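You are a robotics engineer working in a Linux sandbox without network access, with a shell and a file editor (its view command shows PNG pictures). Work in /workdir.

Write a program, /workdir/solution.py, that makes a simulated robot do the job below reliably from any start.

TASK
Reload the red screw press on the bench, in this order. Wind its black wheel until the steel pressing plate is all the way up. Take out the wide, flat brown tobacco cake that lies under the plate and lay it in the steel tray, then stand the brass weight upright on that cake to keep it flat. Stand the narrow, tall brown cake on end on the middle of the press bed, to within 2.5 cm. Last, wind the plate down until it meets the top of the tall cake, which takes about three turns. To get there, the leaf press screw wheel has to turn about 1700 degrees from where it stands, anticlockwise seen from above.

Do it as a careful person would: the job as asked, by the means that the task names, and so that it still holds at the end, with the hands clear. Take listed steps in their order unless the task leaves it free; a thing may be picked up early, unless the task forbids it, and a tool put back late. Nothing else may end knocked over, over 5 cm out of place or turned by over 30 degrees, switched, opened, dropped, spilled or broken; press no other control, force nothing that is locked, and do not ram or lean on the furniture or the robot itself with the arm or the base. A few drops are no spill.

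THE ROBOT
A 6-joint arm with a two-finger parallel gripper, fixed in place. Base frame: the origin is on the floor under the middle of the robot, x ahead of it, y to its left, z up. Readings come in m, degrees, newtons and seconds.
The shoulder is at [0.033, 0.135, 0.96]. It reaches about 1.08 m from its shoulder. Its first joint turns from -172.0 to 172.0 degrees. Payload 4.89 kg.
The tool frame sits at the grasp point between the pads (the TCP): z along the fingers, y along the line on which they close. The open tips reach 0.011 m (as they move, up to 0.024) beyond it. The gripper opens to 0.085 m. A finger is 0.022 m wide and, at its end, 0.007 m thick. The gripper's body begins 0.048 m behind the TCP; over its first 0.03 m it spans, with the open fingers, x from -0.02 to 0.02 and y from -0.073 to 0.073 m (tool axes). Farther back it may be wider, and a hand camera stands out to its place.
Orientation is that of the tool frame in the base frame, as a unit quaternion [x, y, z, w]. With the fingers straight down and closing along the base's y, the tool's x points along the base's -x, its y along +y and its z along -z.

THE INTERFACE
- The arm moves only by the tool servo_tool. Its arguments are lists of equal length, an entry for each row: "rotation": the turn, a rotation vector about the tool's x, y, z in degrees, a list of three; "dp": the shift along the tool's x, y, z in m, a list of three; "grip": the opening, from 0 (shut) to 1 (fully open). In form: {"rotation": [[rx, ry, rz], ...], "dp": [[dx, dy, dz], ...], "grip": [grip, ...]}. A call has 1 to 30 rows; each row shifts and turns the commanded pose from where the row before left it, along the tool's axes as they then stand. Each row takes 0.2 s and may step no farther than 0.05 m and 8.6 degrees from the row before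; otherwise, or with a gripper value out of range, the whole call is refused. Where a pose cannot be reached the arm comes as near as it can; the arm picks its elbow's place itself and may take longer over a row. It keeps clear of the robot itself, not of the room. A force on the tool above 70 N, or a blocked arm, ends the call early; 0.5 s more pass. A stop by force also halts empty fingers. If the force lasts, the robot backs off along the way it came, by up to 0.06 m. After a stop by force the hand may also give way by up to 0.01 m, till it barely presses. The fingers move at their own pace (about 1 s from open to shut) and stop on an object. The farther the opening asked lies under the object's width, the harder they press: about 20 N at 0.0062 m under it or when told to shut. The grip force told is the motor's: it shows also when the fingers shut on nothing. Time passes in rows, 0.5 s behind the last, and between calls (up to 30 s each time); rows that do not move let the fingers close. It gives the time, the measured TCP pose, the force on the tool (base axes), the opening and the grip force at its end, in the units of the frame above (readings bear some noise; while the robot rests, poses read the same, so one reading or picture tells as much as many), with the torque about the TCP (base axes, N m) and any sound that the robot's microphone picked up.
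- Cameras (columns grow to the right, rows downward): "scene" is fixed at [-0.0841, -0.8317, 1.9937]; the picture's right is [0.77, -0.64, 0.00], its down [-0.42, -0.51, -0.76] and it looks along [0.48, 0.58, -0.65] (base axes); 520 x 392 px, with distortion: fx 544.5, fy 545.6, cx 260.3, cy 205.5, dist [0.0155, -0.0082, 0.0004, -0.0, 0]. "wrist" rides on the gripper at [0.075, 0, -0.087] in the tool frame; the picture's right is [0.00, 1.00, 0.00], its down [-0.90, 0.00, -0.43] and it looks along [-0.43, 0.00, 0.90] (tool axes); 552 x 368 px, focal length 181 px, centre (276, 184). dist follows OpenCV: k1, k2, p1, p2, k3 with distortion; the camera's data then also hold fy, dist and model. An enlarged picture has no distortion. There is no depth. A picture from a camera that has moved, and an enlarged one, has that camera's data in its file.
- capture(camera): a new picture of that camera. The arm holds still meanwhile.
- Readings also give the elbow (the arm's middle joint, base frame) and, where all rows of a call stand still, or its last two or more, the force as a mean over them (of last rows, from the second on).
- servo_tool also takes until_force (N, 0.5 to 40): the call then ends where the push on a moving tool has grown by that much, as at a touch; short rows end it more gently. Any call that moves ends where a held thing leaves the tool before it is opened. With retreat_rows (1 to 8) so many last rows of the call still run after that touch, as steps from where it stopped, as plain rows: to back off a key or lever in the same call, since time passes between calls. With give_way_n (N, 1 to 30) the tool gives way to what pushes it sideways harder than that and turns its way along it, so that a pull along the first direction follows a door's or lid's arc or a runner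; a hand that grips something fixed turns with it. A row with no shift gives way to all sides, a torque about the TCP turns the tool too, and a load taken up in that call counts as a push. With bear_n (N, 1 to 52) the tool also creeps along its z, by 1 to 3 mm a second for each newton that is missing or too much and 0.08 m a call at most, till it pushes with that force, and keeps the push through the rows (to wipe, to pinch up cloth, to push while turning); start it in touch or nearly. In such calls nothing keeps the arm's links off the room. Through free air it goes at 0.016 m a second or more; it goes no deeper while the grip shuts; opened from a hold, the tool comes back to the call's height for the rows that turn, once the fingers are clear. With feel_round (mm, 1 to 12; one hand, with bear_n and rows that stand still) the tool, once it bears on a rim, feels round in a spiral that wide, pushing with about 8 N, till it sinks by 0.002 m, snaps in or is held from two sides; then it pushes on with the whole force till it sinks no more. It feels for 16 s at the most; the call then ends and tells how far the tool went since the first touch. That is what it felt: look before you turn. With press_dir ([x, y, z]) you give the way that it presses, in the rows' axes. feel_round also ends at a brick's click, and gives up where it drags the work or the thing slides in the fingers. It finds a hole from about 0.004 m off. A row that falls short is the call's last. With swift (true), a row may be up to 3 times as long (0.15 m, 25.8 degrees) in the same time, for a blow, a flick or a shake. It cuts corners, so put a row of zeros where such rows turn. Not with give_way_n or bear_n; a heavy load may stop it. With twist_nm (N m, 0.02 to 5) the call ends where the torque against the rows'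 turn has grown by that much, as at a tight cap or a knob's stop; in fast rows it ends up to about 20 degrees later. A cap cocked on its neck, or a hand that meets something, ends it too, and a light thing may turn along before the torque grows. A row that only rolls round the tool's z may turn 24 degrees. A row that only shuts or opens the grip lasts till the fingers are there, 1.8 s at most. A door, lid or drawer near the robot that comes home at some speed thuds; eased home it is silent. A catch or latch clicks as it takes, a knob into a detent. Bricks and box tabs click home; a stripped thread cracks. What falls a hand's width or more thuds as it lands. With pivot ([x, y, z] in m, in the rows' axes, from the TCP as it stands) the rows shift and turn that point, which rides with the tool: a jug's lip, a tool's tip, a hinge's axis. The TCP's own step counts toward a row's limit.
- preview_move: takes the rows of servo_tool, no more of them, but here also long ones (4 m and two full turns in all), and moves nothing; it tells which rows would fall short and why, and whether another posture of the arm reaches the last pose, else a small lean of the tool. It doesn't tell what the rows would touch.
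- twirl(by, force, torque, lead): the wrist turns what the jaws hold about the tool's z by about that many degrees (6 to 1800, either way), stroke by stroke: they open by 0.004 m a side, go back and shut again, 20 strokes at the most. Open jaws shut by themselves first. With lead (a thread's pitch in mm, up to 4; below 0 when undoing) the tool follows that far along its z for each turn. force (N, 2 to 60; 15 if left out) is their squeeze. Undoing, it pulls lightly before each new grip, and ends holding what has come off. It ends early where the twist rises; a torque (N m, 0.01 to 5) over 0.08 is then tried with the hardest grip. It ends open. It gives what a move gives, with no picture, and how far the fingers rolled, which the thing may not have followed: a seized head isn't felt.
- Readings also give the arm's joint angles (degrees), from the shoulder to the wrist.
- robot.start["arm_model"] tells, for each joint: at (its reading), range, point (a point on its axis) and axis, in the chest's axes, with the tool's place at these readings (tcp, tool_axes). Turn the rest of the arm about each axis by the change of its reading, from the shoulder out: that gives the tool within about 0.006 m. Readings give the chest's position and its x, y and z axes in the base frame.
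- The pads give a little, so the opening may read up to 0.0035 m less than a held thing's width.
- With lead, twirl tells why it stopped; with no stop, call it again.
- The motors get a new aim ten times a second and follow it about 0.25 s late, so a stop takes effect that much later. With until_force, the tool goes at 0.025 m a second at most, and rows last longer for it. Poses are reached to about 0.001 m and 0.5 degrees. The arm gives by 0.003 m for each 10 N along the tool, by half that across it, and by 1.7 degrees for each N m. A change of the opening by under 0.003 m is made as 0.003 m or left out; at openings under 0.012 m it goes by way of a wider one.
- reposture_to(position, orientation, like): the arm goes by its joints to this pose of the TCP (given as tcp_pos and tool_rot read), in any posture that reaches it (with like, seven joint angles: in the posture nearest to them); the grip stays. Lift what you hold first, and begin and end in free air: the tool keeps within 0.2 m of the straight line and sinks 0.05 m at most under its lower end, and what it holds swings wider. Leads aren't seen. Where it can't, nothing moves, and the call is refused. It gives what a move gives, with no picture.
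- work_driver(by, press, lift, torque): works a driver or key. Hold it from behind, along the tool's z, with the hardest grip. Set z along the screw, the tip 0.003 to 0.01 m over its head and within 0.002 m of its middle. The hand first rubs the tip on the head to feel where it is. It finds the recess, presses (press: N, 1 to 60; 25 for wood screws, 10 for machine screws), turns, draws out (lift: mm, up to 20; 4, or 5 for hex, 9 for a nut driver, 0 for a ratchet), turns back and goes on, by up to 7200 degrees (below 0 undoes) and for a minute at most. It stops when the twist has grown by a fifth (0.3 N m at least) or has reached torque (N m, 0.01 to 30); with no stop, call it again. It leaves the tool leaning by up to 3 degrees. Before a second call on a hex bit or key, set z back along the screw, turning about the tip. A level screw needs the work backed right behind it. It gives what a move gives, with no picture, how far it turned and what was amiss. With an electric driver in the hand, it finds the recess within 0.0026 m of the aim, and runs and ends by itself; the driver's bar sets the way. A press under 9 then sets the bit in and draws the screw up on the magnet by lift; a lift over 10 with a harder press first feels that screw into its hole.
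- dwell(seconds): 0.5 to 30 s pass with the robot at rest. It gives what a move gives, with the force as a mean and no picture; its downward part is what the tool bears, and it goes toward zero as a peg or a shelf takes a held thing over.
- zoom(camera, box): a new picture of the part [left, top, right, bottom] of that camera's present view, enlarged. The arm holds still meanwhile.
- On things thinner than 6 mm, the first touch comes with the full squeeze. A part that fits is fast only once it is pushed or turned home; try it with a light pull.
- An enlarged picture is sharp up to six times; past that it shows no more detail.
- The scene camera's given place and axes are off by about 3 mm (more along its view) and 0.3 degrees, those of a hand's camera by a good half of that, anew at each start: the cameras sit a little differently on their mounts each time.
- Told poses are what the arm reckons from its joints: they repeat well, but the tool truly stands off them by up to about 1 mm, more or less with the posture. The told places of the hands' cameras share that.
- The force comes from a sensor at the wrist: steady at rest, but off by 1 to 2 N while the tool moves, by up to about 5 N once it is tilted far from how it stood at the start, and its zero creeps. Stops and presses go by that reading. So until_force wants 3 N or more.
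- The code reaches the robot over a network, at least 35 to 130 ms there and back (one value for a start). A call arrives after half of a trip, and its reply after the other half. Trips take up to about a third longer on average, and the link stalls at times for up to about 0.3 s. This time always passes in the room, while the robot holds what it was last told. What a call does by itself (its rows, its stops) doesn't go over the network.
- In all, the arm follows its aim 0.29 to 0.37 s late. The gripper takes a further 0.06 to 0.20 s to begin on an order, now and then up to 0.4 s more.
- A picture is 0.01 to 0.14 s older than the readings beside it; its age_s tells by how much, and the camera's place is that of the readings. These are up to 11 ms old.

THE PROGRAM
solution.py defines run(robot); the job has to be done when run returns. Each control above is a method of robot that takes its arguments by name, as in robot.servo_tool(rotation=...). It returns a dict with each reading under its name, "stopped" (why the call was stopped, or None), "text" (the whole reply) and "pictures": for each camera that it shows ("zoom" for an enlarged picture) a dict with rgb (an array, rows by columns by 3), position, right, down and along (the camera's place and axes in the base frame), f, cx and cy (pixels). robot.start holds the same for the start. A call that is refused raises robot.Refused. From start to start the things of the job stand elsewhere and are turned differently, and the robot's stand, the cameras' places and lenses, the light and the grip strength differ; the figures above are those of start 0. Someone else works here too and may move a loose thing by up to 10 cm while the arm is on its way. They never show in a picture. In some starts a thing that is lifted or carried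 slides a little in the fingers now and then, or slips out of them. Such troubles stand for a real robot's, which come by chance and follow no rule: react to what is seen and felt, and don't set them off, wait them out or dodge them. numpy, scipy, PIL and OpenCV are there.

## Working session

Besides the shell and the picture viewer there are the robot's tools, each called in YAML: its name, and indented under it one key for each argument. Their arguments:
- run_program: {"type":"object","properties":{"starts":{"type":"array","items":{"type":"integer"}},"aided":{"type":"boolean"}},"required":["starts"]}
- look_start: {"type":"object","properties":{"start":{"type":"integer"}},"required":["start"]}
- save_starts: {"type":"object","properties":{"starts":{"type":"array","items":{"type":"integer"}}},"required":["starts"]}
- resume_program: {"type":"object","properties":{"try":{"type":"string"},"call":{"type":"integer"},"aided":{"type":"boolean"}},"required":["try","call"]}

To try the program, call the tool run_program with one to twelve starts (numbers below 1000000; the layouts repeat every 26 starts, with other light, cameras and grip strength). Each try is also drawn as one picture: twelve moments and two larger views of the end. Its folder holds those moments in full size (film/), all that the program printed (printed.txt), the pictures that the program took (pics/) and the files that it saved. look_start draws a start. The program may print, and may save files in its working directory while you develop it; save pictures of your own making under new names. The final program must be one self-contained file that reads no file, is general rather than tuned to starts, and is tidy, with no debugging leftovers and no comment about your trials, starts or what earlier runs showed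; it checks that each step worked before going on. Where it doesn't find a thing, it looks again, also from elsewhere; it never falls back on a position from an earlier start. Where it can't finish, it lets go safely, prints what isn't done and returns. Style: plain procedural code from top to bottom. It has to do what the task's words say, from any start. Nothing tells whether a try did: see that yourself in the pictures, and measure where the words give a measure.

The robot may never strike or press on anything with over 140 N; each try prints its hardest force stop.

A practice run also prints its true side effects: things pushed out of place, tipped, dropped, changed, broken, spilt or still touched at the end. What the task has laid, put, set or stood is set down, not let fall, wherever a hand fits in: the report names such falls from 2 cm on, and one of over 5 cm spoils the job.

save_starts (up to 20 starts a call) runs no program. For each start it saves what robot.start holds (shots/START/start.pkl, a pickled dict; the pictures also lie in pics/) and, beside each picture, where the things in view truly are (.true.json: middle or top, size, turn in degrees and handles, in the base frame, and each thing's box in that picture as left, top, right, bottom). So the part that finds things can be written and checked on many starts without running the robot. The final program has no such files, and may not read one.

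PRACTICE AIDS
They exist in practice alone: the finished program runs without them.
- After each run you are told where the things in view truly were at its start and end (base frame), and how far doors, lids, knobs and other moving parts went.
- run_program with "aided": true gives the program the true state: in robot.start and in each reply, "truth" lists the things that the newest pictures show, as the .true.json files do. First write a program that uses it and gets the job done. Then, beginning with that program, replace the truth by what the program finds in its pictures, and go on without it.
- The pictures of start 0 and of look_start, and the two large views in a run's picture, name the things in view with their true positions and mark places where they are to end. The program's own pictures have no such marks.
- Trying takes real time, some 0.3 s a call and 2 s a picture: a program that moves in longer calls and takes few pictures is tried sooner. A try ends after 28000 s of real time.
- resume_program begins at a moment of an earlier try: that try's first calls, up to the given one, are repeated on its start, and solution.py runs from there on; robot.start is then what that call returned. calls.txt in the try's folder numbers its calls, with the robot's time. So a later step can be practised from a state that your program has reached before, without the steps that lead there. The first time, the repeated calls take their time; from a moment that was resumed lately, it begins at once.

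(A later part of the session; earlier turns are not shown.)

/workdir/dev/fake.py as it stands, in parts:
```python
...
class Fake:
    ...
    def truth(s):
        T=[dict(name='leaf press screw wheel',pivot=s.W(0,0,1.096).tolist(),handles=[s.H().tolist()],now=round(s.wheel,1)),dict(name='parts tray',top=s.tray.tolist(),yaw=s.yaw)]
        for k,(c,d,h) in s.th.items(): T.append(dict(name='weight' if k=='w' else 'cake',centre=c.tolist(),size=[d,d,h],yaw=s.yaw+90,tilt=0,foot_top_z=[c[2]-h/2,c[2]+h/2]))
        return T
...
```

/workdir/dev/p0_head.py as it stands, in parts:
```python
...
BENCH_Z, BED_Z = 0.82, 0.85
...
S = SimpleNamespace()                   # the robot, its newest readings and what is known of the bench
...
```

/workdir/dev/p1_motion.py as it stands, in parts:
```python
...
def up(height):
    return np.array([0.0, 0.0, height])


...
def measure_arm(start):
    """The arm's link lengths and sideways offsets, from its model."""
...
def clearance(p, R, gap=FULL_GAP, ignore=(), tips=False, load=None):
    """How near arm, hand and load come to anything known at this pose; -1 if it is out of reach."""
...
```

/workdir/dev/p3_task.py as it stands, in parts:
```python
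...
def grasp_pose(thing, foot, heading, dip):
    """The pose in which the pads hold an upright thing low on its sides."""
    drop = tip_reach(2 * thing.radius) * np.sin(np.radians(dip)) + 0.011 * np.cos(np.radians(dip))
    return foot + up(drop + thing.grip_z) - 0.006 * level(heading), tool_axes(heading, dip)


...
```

```bash
cd /workdir; ls; ls dev runs; wc -l dev/*.py solution.py; cat dev/p0_head.py dev/p1_motion.py
```

```text
dev
pics
runs
shots
solution.py
start0
dev:
a_task.py
base.py
e1.py
e2.py
e3.py
e4.py
fake.py
lib.py
m1.py
m2.py
m3.py
p0_head.py
p1_motion.py
p3_task.py
p9_dev.py
sheet.py
show.py
t_plan.py

runs:
003_start16
003_start4
004_start16
005_start16
006_start20
007_start20
008_start20
   61 dev/a_task.py
   69 dev/base.py
   28 dev/e1.py
   17 dev/e2.py
   46 dev/e3.py
   15 dev/e4.py
   55 dev/fake.py
   37 dev/lib.py
   18 dev/m1.py
   21 dev/m2.py
   27 dev/m3.py
   46 dev/p0_head.py
  281 dev/p1_motion.py
  266 dev/p3_task.py
   45 dev/p9_dev.py
   12 dev/sheet.py
   11 dev/show.py
   27 dev/t_plan.py
  699 solution.py
 1781 total
"""Reloads the screw press: plate up, flat cake into the tray, weight on it, tall cake in, plate down.

Once the press is found, places are given in its frame: the origin is on the floor under the screw,
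x points to the back of the bench, y to the left and z up. Lengths are in m, angles in degrees.
"""
from types import SimpleNamespace

import cv2
import numpy as np
from scipy.optimize import least_squares, minimize
from scipy.spatial.transform import Rotation

# The bench and the press. A box is (low corner, high corner).
BENCH_Z, BED_Z = 0.82, 0.85
BASE = ((-0.09, -0.15, BENCH_Z), (0.09, 0.15, BED_Z))
BEAM = ((-0.025, -0.15, 1.024), (0.025, 0.15, 1.064))
GAUGE = ((-0.047, -0.104, 1.018), (-0.025, -0.056, 1.066))
COLUMN_Y, COLUMN_R = 0.128, 0.012
PLATE_X, PLATE_Y, PLATE_THICK = 0.06, 0.10, 0.014
PLATE_UP_Z = 0.9225                     # the plate's underside at its upper stop
PITCH = 0.009                           # plate travel for one turn
WHEEL_Z, WHEEL_R, RIM_R = 1.115, 0.085, 0.007
HANDLE_R, HANDLE_FOOT_Z, HANDLE_TOP_Z = 0.009, 1.123, 1.183
# What stands round the press: bench, wall, drying cabinet and conditioner.
FURNITURE = [((-0.34, -1.0, 0.0), (0.3, 1.0, BENCH_Z)), ((0.24, -1.0, 0.0), (0.5, 1.0, 2.5)),
             ((-0.24, 0.32, 0.0), (0.3, 0.8, 1.52)), ((-0.205, -1.0, 0.0), (0.3, -0.44, 1.17))]

# The loose things.
FLAT = SimpleNamespace(name="flat cake", radius=0.030, height=0.024, grip_z=0.005, dip=43)
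TALL = SimpleNamespace(name="tall cake", radius=0.019, height=0.045, grip_z=0.007, dip=33)
WEIGHT = SimpleNamespace(name="weight", radius=0.021, height=0.061, grip_z=0.008, dip=38)
TRAY_X, TRAY_Y, TRAY_FLOOR_Z, TRAY_RIM_Z = 0.10, 0.07, 0.824, 0.85

# The hand. "Dip" is how far the fingers point below level, "heading" where they point in plan.
FULL_GAP = 0.085
CRANK_DIP, CRANK_Z = 20, 1.165
LOW_DIP = 18                            # to reach under the plate
DOORSTEP = np.array([-0.06, 0.0, BED_Z])  # on the bed, where both dips fit: the grip is changed here

S = SimpleNamespace()                   # the robot, its newest readings and what is known of the bench


class GiveUp(Exception):
    """The job cannot go on."""


# ---------------------------------------------------------------- geometry

def level(heading):
    """The level unit vector of a heading."""
    return np.array([np.cos(np.radians(heading)), np.sin(np.radians(heading)), 0.0])


def bearing(v):
    return np.degrees(np.arctan2(v[1], v[0]))


def wrap(angle):
    return (angle + 180) % 360 - 180


def up(height):
    return np.array([0.0, 0.0, height])


def turn_z(angle):
    return np.column_stack([level(angle), level(angle + 90), up(1)])


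def tool_axes(heading, dip):
    """The tool's axes with the fingers closing level and the camera on top."""
    z = level(heading) * np.cos(np.radians(dip)) - up(np.sin(np.radians(dip)))
    y = level(heading - 90)
    return np.column_stack([np.cross(y, z), y, z])


def to_local(p):
    return (np.asarray(p, float) - S.origin) @ S.axes


def to_base(p):
    return S.axes @ p + S.origin


def shift_frame(x, y, yaw):
    """Moves the working frame onto a press that was seen at x, y, yaw in it."""
    S.origin = to_base(np.array([x, y, 0.0]))
    S.axes = S.axes @ turn_z(yaw)


def measure_arm(start):
    """The arm's link lengths and sideways offsets, from its model."""
    model = start["arm_model"]
    point, axis = np.array(model["point"]), np.array(model["axis"])
    side = (point - point[0]) @ axis[1]
    return SimpleNamespace(
        root=point[0] + start["chest position"], side=side, limits=np.array(model["range"]),
        upper=np.linalg.norm(point[3] - point[1] - (side[3] - side[1]) * axis[1]),
        fore=np.linalg.norm(point[4] - point[3]), wrist=abs((point[6] - point[5]) @ axis[5]),
        hand=abs((model["tcp"] - point[5]) @ axis[6]))


def posture(p, R):
    """Joint angles and link spheres (x, y, z, radius) with elbow and wrist up; None if out of reach."""
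    arm, root, z = S.arm, to_local(S.arm.root), R[:, 2]
    knuckle = p - arm.hand * z
    span = np.hypot(*(knuckle - root)[:2])
    if span < arm.side[5] + 0.05:
        return None
    swing = bearing(knuckle - root) - np.degrees(np.arcsin(arm.side[5] / span))
    out, left = level(swing), level(swing + 90)
    rise = np.cross(z, left) / np.linalg.norm(np.cross(z, left))
    wrist = knuckle + arm.wrist * rise
    u, v = (wrist - root) @ out, (wrist - root)[2]
    cosine = (u * u + v * v - arm.upper ** 2 - arm.fore ** 2) / (2 * arm.upper * arm.fore)
    if abs(cosine) > 0.97:
        return None
    bend = np.arccos(cosine)
    lean = np.arctan2(u, v) - np.arctan2(arm.fore * np.sin(bend), arm.upper + arm.fore * cosine)
    joints = np.degrees([0, lean, 0, bend, lean + bend + np.arctan2(rise[2], rise @ out) - np.pi,
                         -np.arccos(z @ left), np.arctan2(-rise @ R[:, 1], rise @ R[:, 0])])
    joints[0] = wrap(swing + bearing(S.axes[:, 0]))
    margin = np.array([3, 3, 0, 8, 4, 22, 5])
    if np.any(joints < arm.limits[:, 0] + margin) or np.any(joints > arm.limits[:, 1] - margin):
        return None
    elbow = root + arm.upper * (out * np.sin(lean) + up(np.cos(lean)))
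    fore_end = wrist + (arm.side[4] - arm.side[5]) * left
    links = [(root + arm.side[1] * left, elbow + arm.side[1] * left, 0.06),
             (elbow + (arm.side[1] + 0.02) * left, elbow + arm.side[3] * left, 0.062),
             (elbow + arm.side[3] * left, fore_end, 0.045), (fore_end - 0.02 * left, wrist, 0.044),
             (wrist + 0.02 * rise, knuckle, 0.044), (knuckle - 0.02 * z, p - 0.12 * z, 0.04)]
    spheres = np.vstack([np.c_[np.linspace(a, b, 9), np.full(9, r)] for a, b, r in links])
    return joints, spheres


def tip_reach(gap):
    """How far the fingertips stand out beyond the TCP at this opening."""
    return np.sqrt(0.057 ** 2 - (gap / 2 - 0.0063) ** 2) - 0.033


def hand_points(p, R, gap, tips):
    """Points on the hand's outline, with or without the fingertips, as spheres of no size."""
    width = 0.032 + gap / 2
    boxes = [((-0.053, -0.022, -0.121), (-0.032, 0.022, -0.085)), ((0.066, -0.013, -0.115), (0.096, 0.013, -0.082)),
             ((-0.02, -0.04, -0.085), (0.02, 0.04, -0.03)), ((-0.014, -width, -0.04), (0.014, width, -0.025)),
             ((-0.014, -0.073, -0.095), (0.014, 0.073, -0.065))]
    if tips:
        boxes.append(((-0.011, -gap / 2 - 0.012, -0.025), (0.011, gap / 2 + 0.012, tip_reach(gap))))
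    grid = np.stack(np.meshgrid(*[np.linspace(0, 1, n) for n in (2, 5, 3)]), -1).reshape(-1, 3)
    points = np.vstack([lo + grid * np.subtract(hi, lo) for lo, hi in boxes]) @ R.T + p
    return np.c_[points, np.zeros(len(points))]


def post_points(radius, low, high, n=24):
    """Points round both ends of an upright cylinder."""
    ring = radius * np.array([level(360 * k / n) for k in range(n)])
    return np.vstack([ring + up(low), ring + up(high)])


def plate_box(underside):
    return (-PLATE_X, -PLATE_Y, underside), (PLATE_X, PLATE_Y, underside + PLATE_THICK)


def box_distance(points, box):
    over = np.maximum(np.subtract(box[0], points), np.subtract(points, box[1]))
    return np.linalg.norm(np.maximum(over, 0), axis=1) + np.minimum(over.max(axis=1), 0)


def post_distance(points, foot, radius, height):
    aside = np.linalg.norm(points[:, :2] - foot[:2], axis=1) - radius
    above = np.abs(points[:, 2] - foot[2] - height / 2) - height / 2
    return np.hypot(np.maximum(aside, 0), np.maximum(above, 0)) + np.minimum(np.maximum(aside, above), 0)


def clearance(p, R, gap=FULL_GAP, ignore=(), tips=False, load=None):
    """How near arm, hand and load come to anything known at this pose; -1 if it is out of reach."""
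    found = posture(p, R)
    if found is None:
        return -1.0
    spheres = np.vstack([found[1], hand_points(p, R, gap, tips)])
    if load is not None:
        outline = p + R @ S.held_foot + post_points(load.radius, 0, load.height, 12)
        spheres = np.vstack([spheres, np.c_[outline, np.zeros(len(outline))]])
    c = spheres[:, :3]
    gaps = [box_distance(c, box) for box in FURNITURE + [BASE, BEAM, GAUGE, plate_box(S.plate_z)]]
    gaps += [post_distance(c, (0, y, BED_Z), COLUMN_R, 0.23) for y in (-COLUMN_Y, COLUMN_Y)]
    gaps.append(post_distance(c, (0, 0, WHEEL_Z - RIM_R), WHEEL_R + RIM_R, 2 * RIM_R))
    if S.handle is not None:
        gaps.append(post_distance(c, WHEEL_R * level(S.handle) + up(WHEEL_Z), HANDLE_R, HANDLE_TOP_Z - WHEEL_Z))
    if S.tray is not None:
        rim = ((-TRAY_X, -TRAY_Y, BENCH_Z), (TRAY_X, TRAY_Y, TRAY_RIM_Z))
        gaps.append(box_distance((c - [*S.tray[:2], 0]) @ turn_z(S.tray[2]), rim))
    for thing in (FLAT, TALL, WEIGHT):
        if thing not in ignore and S.foot.get(thing.name) is not None:
            gaps.append(post_distance(c, S.foot[thing.name], thing.radius, thing.height))
    # Links swing wider and less surely than the hand, so their room counts for less.
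    room = np.min(gaps, axis=0) - spheres[:, 3]
    return float(np.min(np.where(spheres[:, 3] > 0.04, np.minimum(room / 2, room), room)))


def facing(p):
    """The heading at which the arm reaches a point most naturally."""
    return bearing(p - to_local(S.arm.root))


def best_heading(poses_for, around, spread=40, **options):
    """The heading near `around` whose poses leave the most room, and that room."""
    def room(heading):
        return min(clearance(p, R, **options) for p, R in poses_for(heading))
    scored = [(min(room(h), 0.015) - 4e-5 * abs(h - around), h) for h in around + np.arange(-spread, spread + 1, 4)]
    heading = max(scored)[1]
    return heading, room(heading)


# ---------------------------------------------------------------- moving

def tool_pose():
    """The measured pose of the tool."""
    return to_local(S.now["tcp_pos"]), S.axes.T @ Rotation.from_quat(S.now["tool_rot"]).as_matrix()


def aimed_pose():
    """The commanded pose of the tool, which the rows of a move build on."""
    return to_local(S.aim[0]), S.axes.T @ S.aim[1]


def note_aim(p, R):
    S.aim = to_base(p), S.axes @ R


def force():
    return np.array(S.now["contact_force"]) @ S.axes


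def angle_between(A, B):
    return np.degrees(Rotation.from_matrix(A.T @ B).magnitude())


def line(start, end, step):
    """Poses from start (left out) to end, at most `step` and 7 degrees apart."""
    (p0, R0), (p1, R1) = start, end
    turn = Rotation.from_matrix(R0.T @ R1).as_rotvec()
    n = int(np.ceil(max(1, np.linalg.norm(p1 - p0) / step, np.degrees(np.linalg.norm(turn)) / 7)))
    return [(p0 + (p1 - p0) * k / n, R0 @ Rotation.from_rotvec(turn * k / n).as_matrix()) for k in range(1, n + 1)]


def follow(poses, **options):
    """Runs the tool through the poses. Returns why it stopped short, or None."""
    for first in range(0, len(poses), 30):
        path = [aimed_pose()] + poses[first:first + 30]
        steps = list(zip(path, path[1:]))
        S.now = S.robot.servo_tool(
            dp=[((p1 - p0) @ R0).tolist() for (p0, R0), (p1, _) in steps],
            rotation=[Rotation.from_matrix(R0.T @ R1).as_rotvec(degrees=True).tolist() for (_, R0), (_, R1) in steps],
            grip=[S.grip] * len(steps), **options)
        if S.now["stopped"]:
            p, R = tool_pose()
            if "on the row's line" in S.now["stopped"]:
                passed = [pose for a, b in steps for pose in [a] + line(a, b, 0.0005)]
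                p, R = min(passed, key=lambda pose: np.linalg.norm(pose[0] - p) + 0.002 * angle_between(pose[1], R))
            note_aim(p, R)
            return S.now["stopped"]
        note_aim(*path[-1])
    return None


def move(p, R=None, step=0.03, **options):
    """Moves the tool on a straight line. Returns why it stopped short, or None."""
    start = aimed_pose()
    return follow(line(start, (p, start[1] if R is None else R), step), **options)


def settle():
    """In free air, takes out any drift between the reckoned and the measured pose."""
    target = aimed_pose()
    for wait in (True, False):
        p, R = tool_pose()
        if np.linalg.norm(p - target[0]) < 0.001 and angle_between(R, target[1]) < 0.4:
            return
        if not wait:
            note_aim(p, R)
        move(*target)


def set_gap(gap):
    S.grip = float(np.clip(gap / FULL_GAP, 0, 1))
    follow([aimed_pose()])


def through(poses, step):
    """The path from the commanded pose through the given ones."""
    return [pose for a, b in zip([aimed_pose()] + poses, poses) for pose in line(a, b, step)]


def roomiest(routes, enough, **options):
    """The first route whose path leaves enough room, else the one that leaves the most; and that room."""
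    best = None, -2.0
    for route in routes:
        room = min(clearance(*pose, **options) for pose in through(route, 0.012))
        if room >= enough:
            return route, room
        if room > best[1]:
            best = route, room
    return best


def travel(p, R):
    """Takes the open, empty hand to a pose: directly if there is room, else over or round things."""
    S.grip = 1.0
    start, end = aimed_pose(), (p, R)
    routes = [[end]]
    for x, z in ((0, 0.96), (-0.2, 0.0), (-0.2, 1.0), (-0.26, 1.0), (-0.26, 1.1), (-0.22, 1.25)):
        def clear_of_press(q):
            return np.array([min(q[0], x), q[1], max(q[2], z)])
        via = clear_of_press((start[0] + p) / 2)
        routes += [[(via, tool_axes(facing(via), dip)), end] for dip in (25, 45)]
        routes.append([(clear_of_press(start[0]), start[1]), (clear_of_press(p), R), end])
    enough = min(0.02, *(clearance(*pose, tips=True) for pose in (start, end))) - 0.002
    route, room = roomiest(routes, enough, tips=True)
    log("travel", p, "room %.4f" % room, "enough %.4f" % enough, len(route))
    if room < min(0, enough):
        raise GiveUp("there is no clear way for the arm")
    if follow(through(route, 0.04)):
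        raise GiveUp("the arm was stopped on its way: " + S.now["stopped"])
    settle()
```

```bash
cd /workdir; cat dev/p3_task.py dev/a_task.py dev/p9_dev.py
```

```text
# ---------------------------------------------------------------- handling the loose things

def grasp_pose(thing, foot, heading, dip):
    """The pose in which the pads hold an upright thing low on its sides."""
    drop = tip_reach(2 * thing.radius) * np.sin(np.radians(dip)) + 0.011 * np.cos(np.radians(dip))
    return foot + up(drop + thing.grip_z) - 0.006 * level(heading), tool_axes(heading, dip)


def backed(pose, distance):
    """The pose drawn back along the fingers and a little up."""
    return pose[0] - distance * pose[1][:, 2] + up(0.2 * distance), pose[1]


def holding(thing):
    return abs(S.now["finger_gap"] - (2 * thing.radius - 0.001)) < 0.006


def pick(thing, foot, dip, heading_for):
    """Grips a thing that was last seen at `foot`. Returns the heading of the grip, or None."""
    for _ in range(3):
        heading = heading_for(foot)
        travel(*backed(grasp_pose(thing, foot, heading, dip), 0.09))
        expected, foot = foot, look_at(thing, foot)
        if foot is None:
            return None
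        if np.linalg.norm(foot - expected) < 0.012:
            break
    else:
        return None
    grasp = grasp_pose(thing, foot, heading, dip)
    log("pick", thing.name, foot, heading)
    stopped = move(*backed(grasp, 0.035), step=0.02)
    shoot("near " + thing.name)
    stopped = stopped or move(*grasp, step=0.005, until_force=6)
    if not stopped:
        set_gap(0)
        log("gap", S.now["finger_gap"], S.now["grip_force"], force())
        if holding(thing):
            S.held, S.held_foot, S.foot[thing.name] = thing, (foot - grasp[0]) @ grasp[1], None
            return heading
    set_gap(FULL_GAP)
    move(*backed(grasp, 0.09))
    return None


def carry(thing, route):
    """Moves the held thing along a route. Tells whether it is still in the hand."""
    stopped = follow(through(route, 0.015))
    log("carry", S.now["finger_gap"], force(), stopped)
    return not stopped and holding(thing)


def carry_over(thing, goal, heading, dip):
    """Carries the held thing to a place over `goal`, as low as the things on the way allow."""
    p, R = aimed_pose()
    end = grasp_pose(thing, goal, heading, dip)
    below = end[0][2] - goal[2]
    routes = []
    for height in (0.868, 0.884, 0.9):
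        first, last = np.r_[p[:2], height + below], np.r_[end[0][:2], height + below]
        routes.append([(first, R), (last, end[1])])
        for x in (-0.12, -0.16):
            routes.append([(first, R), (np.r_[min(x, first[0]), first[1:]], R),
                           (np.r_[min(x, last[0]), last[1:]], end[1]), (last, end[1])])
    options = dict(gap=2 * thing.radius, load=thing)
    scored = []
    for route in routes:
        path = [pose for a, b in zip(route, route[1:]) for pose in line(a, b, 0.012)]
        scored.append(min(0.008, min(clearance(*pose, **options) for pose in path)))
        if scored[-1] >= 0.008:
            break
    log("carry_over", np.round(scored, 4))
    if max(scored) < 0.001:
        raise GiveUp(f"there is no clear way for the {thing.name}")
    return carry(thing, routes[int(np.argmax(scored))])


def set_down(thing, goal, heading, dip):
    """Lowers the held thing onto `goal` until it touches."""
    p, R = grasp_pose(thing, goal, heading, dip)
    touched = aimed_pose()[0][2] > p[2] + 0.012 and move(p + up(0.01), R, step=0.003, until_force=4)
    touched = touched or move(p - up(0.006), R, step=0.0012, until_force=3)
    log("lower", aimed_pose()[0] - p, force(), "gap", S.now["finger_gap"])
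    return bool(touched)


def let_go(thing):
    """Opens the fingers and draws the hand clear."""
    set_gap(2 * thing.radius + 0.016)
    S.held = None
    p, R = aimed_pose()
    heading, dip = bearing(R[:, 2]), -np.degrees(np.arcsin(R[2, 2]))
    steeper = tool_axes(heading, dip + 20)
    routes = [[backed((p, R), 0.1)], [backed((p, steeper), 0.04), backed((p, steeper), 0.09)]]
    route, room = roomiest(routes, min(0.01, clearance(p, R, gap=S.grip * FULL_GAP) - 0.001), gap=S.grip * FULL_GAP)
    log("let go", len(route), room)
    follow(through(route, 0.015))
    S.grip = 1.0
    settle()


def shuttle(thing, foot, goal):
    """Moves a cake along the bed, under the plate, with the hand nearly level."""
    def poses(start, heading):
        there, here = grasp_pose(thing, goal, heading, LOW_DIP), grasp_pose(thing, start, heading, LOW_DIP)
        return [here, there] + [backed(here, d) for d in (0.02, 0.04, 0.06, 0.09)]

    def heading_for(start):
        heading, room = best_heading(lambda h: poses(start, h), 0, 28, ignore=[thing])
        log("shuttle heading", heading, room)
        if room < 0.002:
            raise GiveUp("the way under the plate is blocked")
        return heading

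    heading = pick(thing, foot, LOW_DIP, heading_for)
    if heading is None:
        return
    p, R = aimed_pose()
    if carry(thing, [(p + up(0.004), R), grasp_pose(thing, goal + up(0.004), heading, LOW_DIP)]):
        set_down(thing, goal, heading, LOW_DIP)
    note_place(thing)
    let_go(thing)


def note_place(thing):
    p, R = aimed_pose()
    S.foot[thing.name] = p + R @ S.held_foot


def transfer(thing, foot, goal, look_again):
    """Takes a thing from open ground to `goal`, which `look_again` finds anew from close by."""
    def heading_for(start, gap=FULL_GAP):
        heading, room = best_heading(lambda h: [grasp_pose(thing, start, h, thing.dip)], facing(start),
                                     ignore=[thing], gap=gap)
        log("heading", heading, room)
        if room < 0.001:
            raise GiveUp(f"there is no room for the hand at the {thing.name}")
        return heading

    if pick(thing, foot, thing.dip, heading_for) is None:
        return
    heading = heading_for(goal, 2 * thing.radius + 0.016)
    kept = carry_over(thing, goal - 0.075 * level(heading) * (look_again is not None), heading, thing.dip)
    if kept and look_again is not None:
        goal = look_again()
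        heading = heading_for(goal, 2 * thing.radius + 0.016)
        kept = carry_over(thing, goal, heading, thing.dip)
    shoot("held " + thing.name)
    if kept:
        set_down(thing, goal, heading, thing.dip)
    note_place(thing)
    let_go(thing)


def tray_spot():
    """The place for the flat cake: on the tray's middle line, toward its nearer end."""
    return np.r_[S.tray[:2], TRAY_FLOOR_Z] - 0.02 * level(S.tray[2])


def in_tray(foot):
    x, y, _ = np.abs((foot - np.r_[S.tray[:2], 0]) @ turn_z(S.tray[2]))
    return x < TRAY_X - 0.035 and y < 0.025 and abs(foot[2] - TRAY_FLOOR_Z) < 0.006


def under_plate(foot):
    return abs(foot[2] - BED_Z) < 0.006 and foot[0] > DOORSTEP[0] + 0.012


def unload_flat_cake():
    def tray_spot_anew():
        look_at_tray()
        return tray_spot()

    for _ in range(7):
        foot = find(FLAT)
        if in_tray(foot):
            return
        if under_plate(foot):
            shuttle(FLAT, foot, DOORSTEP)
        else:
            transfer(FLAT, foot, tray_spot(), tray_spot_anew)
    raise GiveUp("the flat cake could not be brought into the tray")


def place_weight():
    def cake_top_anew():
        look_at(FLAT, S.foot[FLAT.name])
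        return S.foot[FLAT.name] + up(FLAT.height)

    for _ in range(6):
        top = S.foot[FLAT.name] + up(FLAT.height)
        foot = find(WEIGHT)
        if np.linalg.norm(foot - top) < 0.01:
            return
        transfer(WEIGHT, foot, top, cake_top_anew)
    raise GiveUp("the weight could not be stood on the flat cake")


def load_tall_cake():
    for _ in range(7):
        foot = find(TALL)
        if np.linalg.norm(foot - up(BED_Z)) < 0.012:
            return
        if abs(foot[2] - BED_Z) < 0.006:
            shuttle(TALL, foot, up(BED_Z))
        else:
            transfer(TALL, foot, DOORSTEP, None)
    raise GiveUp("the tall cake could not be stood on the bed")


# ---------------------------------------------------------------- winding

def crank_pose(angle):
    return WHEEL_R * level(angle) + up(CRANK_Z), tool_axes(facing(up(1)), CRANK_DIP)


def on_handle():
    return abs(S.now["finger_gap"] - 2 * HANDLE_R) < 0.004


def wind(way, free_turn, most_turn):
    """Cranks the wheel (way 1: anticlockwise) until it resists. Returns the angle turned and whether it did."""
    heading = facing(up(1))
    travel(up(1.25) - 0.2 * level(heading), tool_axes(heading, CRANK_DIP))
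    first = angle = look_at_handle()
    p, R = crank_pose(angle)
    S.handle = None
    move(p - 0.06 * R[:, 2])
    settle()
    unloaded = force()
    move(p, step=0.012)
    set_gap(0)
    log("crank gap", S.now["finger_gap"], force() - unloaded)

    def turn(by, step, **options):
        nonlocal angle
        stopped = follow([crank_pose(a) for a in np.linspace(angle, angle + way * by, int(np.ceil(by / step)) + 1)[1:]], **options)
        angle += way * by if not stopped else way * ((way * (bearing(aimed_pose()[0]) - angle) + 10) % 360 - 10)
        F = force() - unloaded
        log("turn %.1f wheel %s Ft %.1f Fr %.1f" % (way * (angle - first), wheel_now(), -way * F @ level(angle + 90), F @ level(angle)), bool(stopped), S.now["finger_gap"])
        return stopped

    def resistance():
        return -way * (force() - unloaded) @ level(angle + 90)

    blocked = False
    for _ in range(60):
        turned = way * (angle - first)
        if blocked or turned >= most_turn or not on_handle():
            break
        if turned < free_turn - 1:
            turn(min(300, free_turn - turned), 12)
        elif turn(45, 3, until_force=18):
            for _ in range(3):
                turn(1.5, 1.5)
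                blocked = resistance() > 14
                if blocked:
                    break
    set_gap(0.05)
    move(*backed(aimed_pose(), 0.07))
    settle()
    S.handle = angle
    log("released", wheel_now())
    return way * (angle - first), blocked


# ---------------------------------------------------------------- aided stand-ins
def shoot(label, around=None, size=0.1):
    D.label = label
    if around is None:
        return S.robot.capture(camera="wrist")
    p, R = tool_pose()
    d = (around - p - R @ S.mount[0]) @ (R @ S.mount[1])
    c = np.array([276, 184]) + 181 * d[:2] / d[2]
    r = float(np.clip(181 * size / d[2], 46, 276)); half = np.array([r, r * 2 / 3]); c = np.clip(c, half, [552, 368] - half)
    S.robot.zoom(camera="wrist", box=[int(v) for v in (*(c - half), *(c + half))])
def true_foot(thing):
    t = D.truth[thing.name]; p = to_local(t["centre"]); p[2] = t["foot_top_z"][0]
    if t["tilt"] > 20 and t["tilt"] < 160:
        shoot("lying"); survey(); raise GiveUp("lying " + thing.name)
    S.foot[thing.name] = p; return p
def true_tray():
    t = D.truth["traytop"]; S.tray = np.r_[to_local(t["top"])[:2], (t["yaw"] - bearing(S.axes[:, 0]) + 90) % 180 - 90]
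def wheel_now(): return D.truth["leaf press screw wheel"]["now"]
def look_at_handle():
    shoot("handle", up(1.13), 0.17)
    return bearing(to_local(D.truth["leaf press screw wheel"]["handles"][0]))
def look_at(thing, foot):
    shoot("at " + thing.name, foot + up(thing.height / 2), 0.12); return true_foot(thing)
def look_at_tray():
    shoot("tray", np.r_[S.tray[:2], 0.84], 0.2); true_tray()
def find(thing):
    if np.linalg.norm(S.foot[thing.name] - aimed_pose()[0]) > 0.16: survey()
    else: shoot("find " + thing.name, S.foot[thing.name], 0.15)
    return true_foot(thing)
def survey():
    p = np.array([-0.33, -0.06, 1.0])
    h, room = best_heading(lambda h: [(p, tool_axes(h, 55))], 0)
    log("survey", h, room)
    travel(p, tool_axes(h, 55)); shoot("survey")
    true_tray()
    for t in (TALL, WEIGHT):
        if D.truth[t.name]["tilt"] < 20: true_foot(t)

def run(robot):
    S.robot, S.now, S.grip, S.handle, S.tray, S.foot, S.held, S.plate_z = robot, robot.start, 1.0, None, None, {}, None, 0.88
    S.arm = measure_arm(robot.start)
    p, R = tool_pose(); w = robot.start["pictures"]["wrist"]
    S.mount = (w["position"] - p) @ R, R.T @ np.column_stack([w["right"], w["down"], w["along"]])
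    note_aim(p, R)
    P = D.truth["leaf press screw wheel"]["pivot"]; shift_frame(P[0], P[1], D.truth["weight"]["yaw"] - 90)
    h = facing(up(1)); root = to_local(S.arm.root)
    p, R = root + 0.46 * level(h) + up(0.33), tool_axes(h, 20)
    S.now = robot.reposture_to(position=to_base(p).tolist(), orientation=Rotation.from_matrix(S.axes @ R).as_quat().tolist(), like=posture(p, R)[0].tolist())
    note_aim(p, R); settle()
    shoot("lookout", up(1.0), 0.33)
    try:
        log(wind(1, 1640, 2000)); S.plate_z = PLATE_UP_Z
        survey()
        travel(np.array([-0.21, 0, 0.94]), tool_axes(0, LOW_DIP)); shoot("plate", up(0.89), 0.19); true_foot(FLAT)
        S.foot[FLAT.name] = true_foot(FLAT)
        shuttle(FLAT, S.foot[FLAT.name], DOORSTEP)
        unload_flat_cake(); place_weight(); load_tall_cake()
        log(wind(-1, 1060, 1200))
        travel(np.array([-0.23, 0, 0.91]), tool_axes(0, LOW_DIP)); shoot("end", up(0.88), 0.19)
    except GiveUp as e:
        print("GIVEUP", e)


# ================= development harness =================
import pickle, time
np.set_printoptions(precision=4, suppress=True, linewidth=200)
D = SimpleNamespace(truth={}, shots=[], label="", rel=None)
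def log(*a):
    print("[%.1f]" % S.now.get("time_s", 0), *a)
def absorb(r):
    for t in r.get("truth", []) or []:
        n = t["name"]
        if "cake" in n: n = "flat cake" if max(t["size"]) > 0.05 else "tall cake"
        elif "weight" in n: n = "weight"
        elif "tray" in n: n = "tray" if "centre" in t else "traytop"
        old = D.truth.get(n); D.truth[n] = t
        if n in ("flat cake", "tall cake", "weight", "traytop", "tray") and old is not None:
            k = "centre" if "centre" in t else "top"
            if getattr(S, "held", None) is not None and S.held.name == n and "tcp_pos" in r:
                Rt = Rotation.from_quat(r["tool_rot"]).as_matrix(); rel = (np.array(t[k]) - r["tcp_pos"]) @ Rt
                if D.rel is None or np.linalg.norm(rel - D.rel[0]) > 0.002 or abs(t["tilt"] - D.rel[1]) > 2:
                    print("      inhand", n, rel * 1000, "tilt", t["tilt"], "at", to_local(t[k]), "gap", r["finger_gap"], "t", r["time_s"]); D.rel = rel, t["tilt"]
            elif np.linalg.norm(np.subtract(old[k], t[k])) > 0.0025 or abs(old.get("tilt", 0) - t.get("tilt", 0)) > 3:
                print("      truth", n, to_local(old[k]), "->", to_local(t[k]), "tilt", t.get("tilt"), "yaw", t.get("yaw"), "tcp", to_local(r["tcp_pos"]) if "tcp_pos" in r else None)
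    for c, p in r.get("pictures", {}).items():
        q = dict(p); q["rgb"] = cv2.imencode(".png", p["rgb"])[1]
        D.shots.append(dict(label=D.label, cam=c, pic=q, truth=dict(D.truth), frame=(S.origin.copy(), S.axes.copy()), gap=S.now.get("finger_gap") if hasattr(S, "now") else None))
class Proxy:
    def __init__(self, robot): self.r = robot; self.start = robot.start; self.Refused = robot.Refused; self.n = 0
    def __getattr__(self, name):
        def call(**kw):
            if self.n > 450 or S.now.get("time_s", 0) > 700: raise SystemExit("watchdog")
            if getattr(S, "held", None) is None: D.rel = None
            r = getattr(self.r, name)(**kw); self.n += 1
            if r.get("stopped") and "changed by as much" not in r["stopped"]: print("   call", self.n, name, "STOP", r["stopped"], r.get("contact_force"))
            for l in r["text"].split("\n"):
                if "sound" in l or "heard" in l: print("   call", self.n, l)
            absorb(r); return r
        return call
real_run = run
def run(robot):
    P = Proxy(robot); D.proxy = P
    S.origin, S.axes, S.now = np.zeros(3), np.eye(3), robot.start
    absorb(robot.start)
    try: real_run(P)
    finally: pickle.dump(D.shots, open("shots.pkl", "wb"))
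```

```bash
cd /workdir; cat dev/fake.py dev/lib.py dev/show.py
```

```text
"""A crude stand-in robot for catching slips in the code before a real try."""
import pickle,sys,numpy as np,json
from scipy.spatial.transform import Rotation as Rot
sys.path.insert(0,'/workdir/dev');import lib
class Refused(Exception):pass
class Fake:
    Refused=Refused
    def __init__(s,n):
        s.start=pickle.load(open(f'/workdir/shots/{n}/start.pkl','rb'));o,yaw=lib.truth(n);s.Q=lib.Rz(yaw);s.o=np.array([*o,0]);s.yaw=yaw
        s.p=np.array(s.start['tcp_pos']);s.R=Rot.from_quat(s.start['tool_rot']).as_matrix();s.t=0;s.gap=.085;s.wheel=1700.;s.held=None;s.F=np.zeros(3)
        W=s.W;s.th={'f':[W(0,0,.862),.06,.024],'t':[W(-.22,.02,.8425),.038,.045],'w':[W(-.23,-.13,.8505),.042,.061]};s.tray=W(-.03,-.27,.824)
        s.start['truth']=s.truth()
    def W(s,*a): return s.Q@np.array(a)+s.o
    def H(s): a=np.radians(10+1700-s.wheel);return s.W(.085*np.cos(a),.085*np.sin(a),1.165)
    def truth(s):
        T=[dict(name='leaf press screw wheel',pivot=s.W(0,0,1.096).tolist(),handles=[s.H().tolist()],now=round(s.wheel,1)),dict(name='parts tray',top=s.tray.tolist(),yaw=s.yaw)]
        for k,(c,d,h) in s.th.items(): T.append(dict(name='weight' if k=='w' else 'cake',centre=c.tolist(),size=[d,d,h],yaw=s.yaw+90,tilt=0,foot_top_z=[c[2]-h/2,c[2]+h/2]))
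        return T
    def rep(s,stop=None,pics={}):
        return dict(time_s=round(s.t,1),tcp_pos=s.p.tolist(),tool_rot=Rot.from_matrix(s.R).as_quat().tolist(),contact_force=s.F.tolist(),finger_gap=s.gap,grip_force=0,stopped=stop,text='',pictures=pics,truth=s.truth())
    def reposture_to(s,position,orientation,like): s.p=np.array(position);s.R=Rot.from_quat(orientation).as_matrix();s.t+=4;return s.rep()
    def capture(s,camera): return s.rep(pics={camera:s.start['pictures'][camera]})
    def zoom(s,camera,box): return s.rep(pics={'zoom':s.start['pictures'][camera]})
    def support(s,k):
        l=(s.th[k][0]-s.o)@s.Q
        if k=='w' and np.linalg.norm((s.th[k][0]-s.th['f'][0])[:2])<.03: return s.th['f'][0][2]+.012
        if abs(l[0])<.09 and abs(l[1])<.15: return .85
        if np.all(np.abs((s.th[k][0]-s.tray)@s.Q)[:2]<[.1,.07]): return .824
        return .82
    def servo_tool(s,dp,rotation,grip,until_force=None):
        assert 1<=len(dp)<=30 and len(dp)==len(rotation)==len(grip)
        s.t+=.7;s.F=np.zeros(3)
        for d,r,g in zip(dp,rotation,grip):
            assert np.linalg.norm(d)<=.05 and np.linalg.norm(r)<=8.6 and 0<=g<=1
            p0,R0=s.p,s.R;s.p=s.p+s.R@d;s.R=s.R@Rot.from_rotvec(r,degrees=True).as_matrix();s.t+=max(.2,np.linalg.norm(d)/.025 if until_force else 0)
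            if g>0: s.held=None;s.gap=g*.085
            elif s.held is None:
                s.gap=0;s.t+=1
                if np.linalg.norm(s.H()-s.p)<.01: s.held='h';s.gap=.0175
                for k,(c,D,h) in s.th.items():
                    if np.linalg.norm(c-s.p)<.025: s.held=k;s.gap=D-.001;s.rel=(c-s.p)@s.R
            if s.held=='h':
                l=(s.p-s.o)@s.Q;da=(np.degrees(np.arctan2(l[1],l[0]))-(1710-s.wheel)+180)%360-180;w=s.wheel-da
                s.wheel=np.clip(w,0,1700 if np.linalg.norm((s.th['t'][0]-s.o)[:2])>.05 else 1098)
                if abs(w-s.wheel)>1e-6:
                    s.F=(s.H()-s.p)*3000
                    if until_force: s.p=s.H();s.F*=0;return s.rep("changed by as much; on the row's line")
            elif s.held:
                t=s.th[s.held];t[0]=s.p+s.R@s.rel;pen=s.support(s.held)-(t[0][2]-t[2]/2)
                if pen>1e-5 and until_force: s.p[2]+=pen;t[0][2]+=pen;return s.rep("changed by as much; on the row's line")
        return s.rep()
if __name__=='__main__':
    import runpy,os;os.chdir('/tmp')
    for n in sys.argv[1:]:
        runpy.run_path('/workdir/solution.py')['run'](Fake(int(n)))
import numpy as np, json, pickle, cv2
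from PIL import Image
np.set_printoptions(precision=4,suppress=True,linewidth=200)
def loadpic(path):
    d=json.load(open(path[:-4]+'.json'))
    for k in ('position','right','down','along'): d[k]=np.array(d[k],float)
    d['rgb']=np.array(Image.open(path).convert('RGB'))
    return d
def Rz(deg):
    a=np.radians(deg);c,s=np.cos(a),np.sin(a)
    return np.array([[c,-s,0],[s,c,0],[0,0,1.]])
def ray(p,u,v):
    d=p['along']+p['right']*(u-p['cx'])/p['f']+p['down']*(v-p['cy'])/p.get('fy',p['f'])
    return d/np.linalg.norm(d)
def proj(p,X):
    d=np.asarray(X,float)-p['position']; z=d@p['along']
    return np.stack([p['cx']+p['f']*(d@p['right'])/z, p['cy']+p.get('fy',p['f'])*(d@p['down'])/z],-1)
def local(p,o,yaw):
    q=dict(p);R=Rz(-yaw)
    q['position']=R@(p['position']-np.array([o[0],o[1],0]))
    for k in ('right','down','along'): q[k]=R@p[k]
    return q
def tri(obs):
    A=np.zeros((3,3));b=np.zeros(3)
    for p,u,v in obs:
        d=ray(p,u,v);M=np.eye(3)-np.outer(d,d);A+=M;b+=M@p['position']
    X=np.linalg.solve(A,b)
    return X,[float(np.round(np.linalg.norm(proj(p,X)-[u,v]),1)) for p,u,v in obs]
def onz(p,u,v,z):
    d=ray(p,u,v);return p['position']+d*(z-p['position'][2])/d[2]
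def truth(s):
    seen={}
    for c in ['scene','wrist']:
        for t in json.load(open(f'/workdir/shots/{s%26}/pics/000_{c}.true.json'))['things']:
            seen.setdefault(t['name'],t)
    o=np.array(seen['leaf press screw wheel']['pivot'][:2]); yaw=(seen['test weight']['yaw']-90+180)%360-180
    return o,yaw
import sys,pickle,cv2,numpy as np
sh=pickle.load(open(sys.argv[1]+'/shots.pkl','rb'))
cols=int(sys.argv[2]);sc=float(sys.argv[3]);sel=[int(a) for a in sys.argv[4:]] or range(len(sh))
w,h=int(552*sc),int(368*sc)
W=np.zeros((h*((len(sel)+cols-1)//cols),w*cols,3),np.uint8)
for i,k in enumerate(sel):
    s=sh[k];im=cv2.resize(cv2.imdecode(s['pic']['rgb'],1),(w,h),interpolation=cv2.INTER_AREA)
    cv2.putText(im,f"{k} {s['label']}",(2,12),0,0.45,(255,255,0),1)
    W[(i//cols)*h:(i//cols+1)*h,(i%cols)*w:(i%cols+1)*w]=im
cv2.imwrite('/workdir/pics/s.png',W[...,::-1])
print(len(sh))
```

```bash
cd /workdir; python3 - <<'E'
import json
for s in range(26):
    T={}
    for c in ['scene','wrist']:
        for t in json.load(open(f'shots/{s}/pics/000_{c}.true.json'))['things']: T.setdefault(t['name'],t)
    w=T['leaf press screw wheel']
    print(s,w['now'],end=' | ')
print()
for k,v in T.items(): print(k,v)
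E
cat > /tmp/t1.py <<'E'
import sys,pickle,numpy as np
sys.path.insert(0,'/workdir/dev');import lib
exec(open('/workdir/dev/p0_head.py').read()+open('/workdir/dev/p1_motion.py').read()+open('/workdir/dev/p3_task.py').read())
st=pickle.load(open('/workdir/shots/20/start.pkl','rb'));o,yaw=lib.truth(20)
S.origin=np.array([*o,0]);S.axes=lib.Rz(yaw);S.arm=measure_arm(st);S.handle=None;S.tray=None;S.foot={};S.plate_z=PLATE_UP_Z
for th in (FLAT,TALL):
  for gz in (0.004,0.005,0.007,0.009,0.011):
    th.grip_z=gz
    print(th.name,gz,[ '%d:%.1f'%(d,1000*clearance(*grasp_pose(th,up(BED_Z),0,d),ignore=[th])) for d in (14,16,18,19,20,21,22,24)])
E
python3 /tmp/t1.py
```

```text
0 1700.0 | 1 1700.0 | 2 1700.0 | 3 1700.0 | 4 1700.0 | 5 1700.0 | 6 1700.0 | 7 1700.0 | 8 1700.0 | 9 1700.0 | 10 1700.0 | 11 1700.0 | 12 1700.0 | 13 1700.0 | 14 1700.0 | 15 1700.0 | 16 1700.0 | 17 1700.0 | 18 1700.0 | 19 1700.0 | 20 1700.0 | 21 1700.0 | 22 1700.0 | 23 1700.0 | 24 1700.0 | 25 1700.0 | 
leaf press screw wheel {'name': 'leaf press screw wheel', 'centre': [0.324, 0.722, 1.119], 'handles': [[0.367, 0.784, 1.154]], 'moves': 'turns', 'axis': [0.0, 0.0, -1.0], 'pivot': [0.318, 0.714, 1.096], 'now': 1700.0, 'shut_open': [0.0, 2240.0], 'box': [109, 163, 204, 244]}
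parts tray {'name': 'parts tray', 'top': [0.488, 0.502, 0.824], 'size': [0.194, 0.134], 'yaw': -135.0}
test weight {'name': 'test weight', 'centre': [0.247, 0.46, 0.851], 'size': [0.042, 0.042, 0.061], 'yaw': 135.0, 'tilt': 0, 'foot_top_z': [0.82, 0.881], 'box': [276, 302, 295, 330]}
pressed tobacco cake {'name': 'pressed tobacco cake', 'centre': [0.148, 0.573, 0.842], 'size': [0.038, 0.038, 0.045], 'yaw': 135.0, 'tilt': 0, 'foot_top_z': [0.82, 0.865], 'box': [225, 345, 243, 373]}
leaf press bed {'name': 'leaf press bed', 'top': [0.318, 0.714, 0.85], 'size': [0.2, 0.15], 'yaw': -45.0}
flat cake 0.004 ['14:7.1', '16:8.8', '18:10.5', '19:11.4', '20:12.2', '21:12.2', '22:11.2', '24:9.1']
flat cake 0.005 ['14:8.1', '16:9.8', '18:11.5', '19:12.4', '20:12.3', '21:11.2', '22:10.2', '24:8.1']
flat cake 0.007 ['14:10.1', '16:11.8', '18:12.4', '19:11.3', '20:10.3', '21:9.2', '22:8.2', '24:6.1']
flat cake 0.009 ['14:11.3', '16:12.3', '18:10.4', '19:9.3', '20:8.3', '21:7.2', '22:6.2', '24:4.1']
flat cake 0.011 ['14:11.3', '16:10.7', '18:8.4', '19:7.3', '20:6.3', '21:5.2', '22:4.2', '24:2.1']
tall cake 0.004 ['14:8.0', '16:9.8', '18:11.7', '19:12.6', '20:12.0', '21:10.9', '22:9.8', '24:7.6']
tall cake 0.005 ['14:9.0', '16:10.8', '18:12.7', '19:12.1', '20:11.0', '21:9.9', '22:8.8', '24:6.6']
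tall cake 0.007 ['14:11.0', '16:12.3', '18:11.3', '19:10.1', '20:9.0', '21:7.9', '22:6.8', '24:4.6']
tall cake 0.009 ['14:11.3', '16:11.6', '18:9.3', '19:8.1', '20:7.0', '21:5.9', '22:4.8', '24:2.6']
tall cake 0.011 ['14:11.3', '16:9.6', '18:7.3', '19:6.1', '20:5.0', '21:3.9', '22:2.8', '24:0.6']
```

```bash
cd /workdir; python3 dev/show.py runs/008_start20 5 0.6
```

```text
49
```

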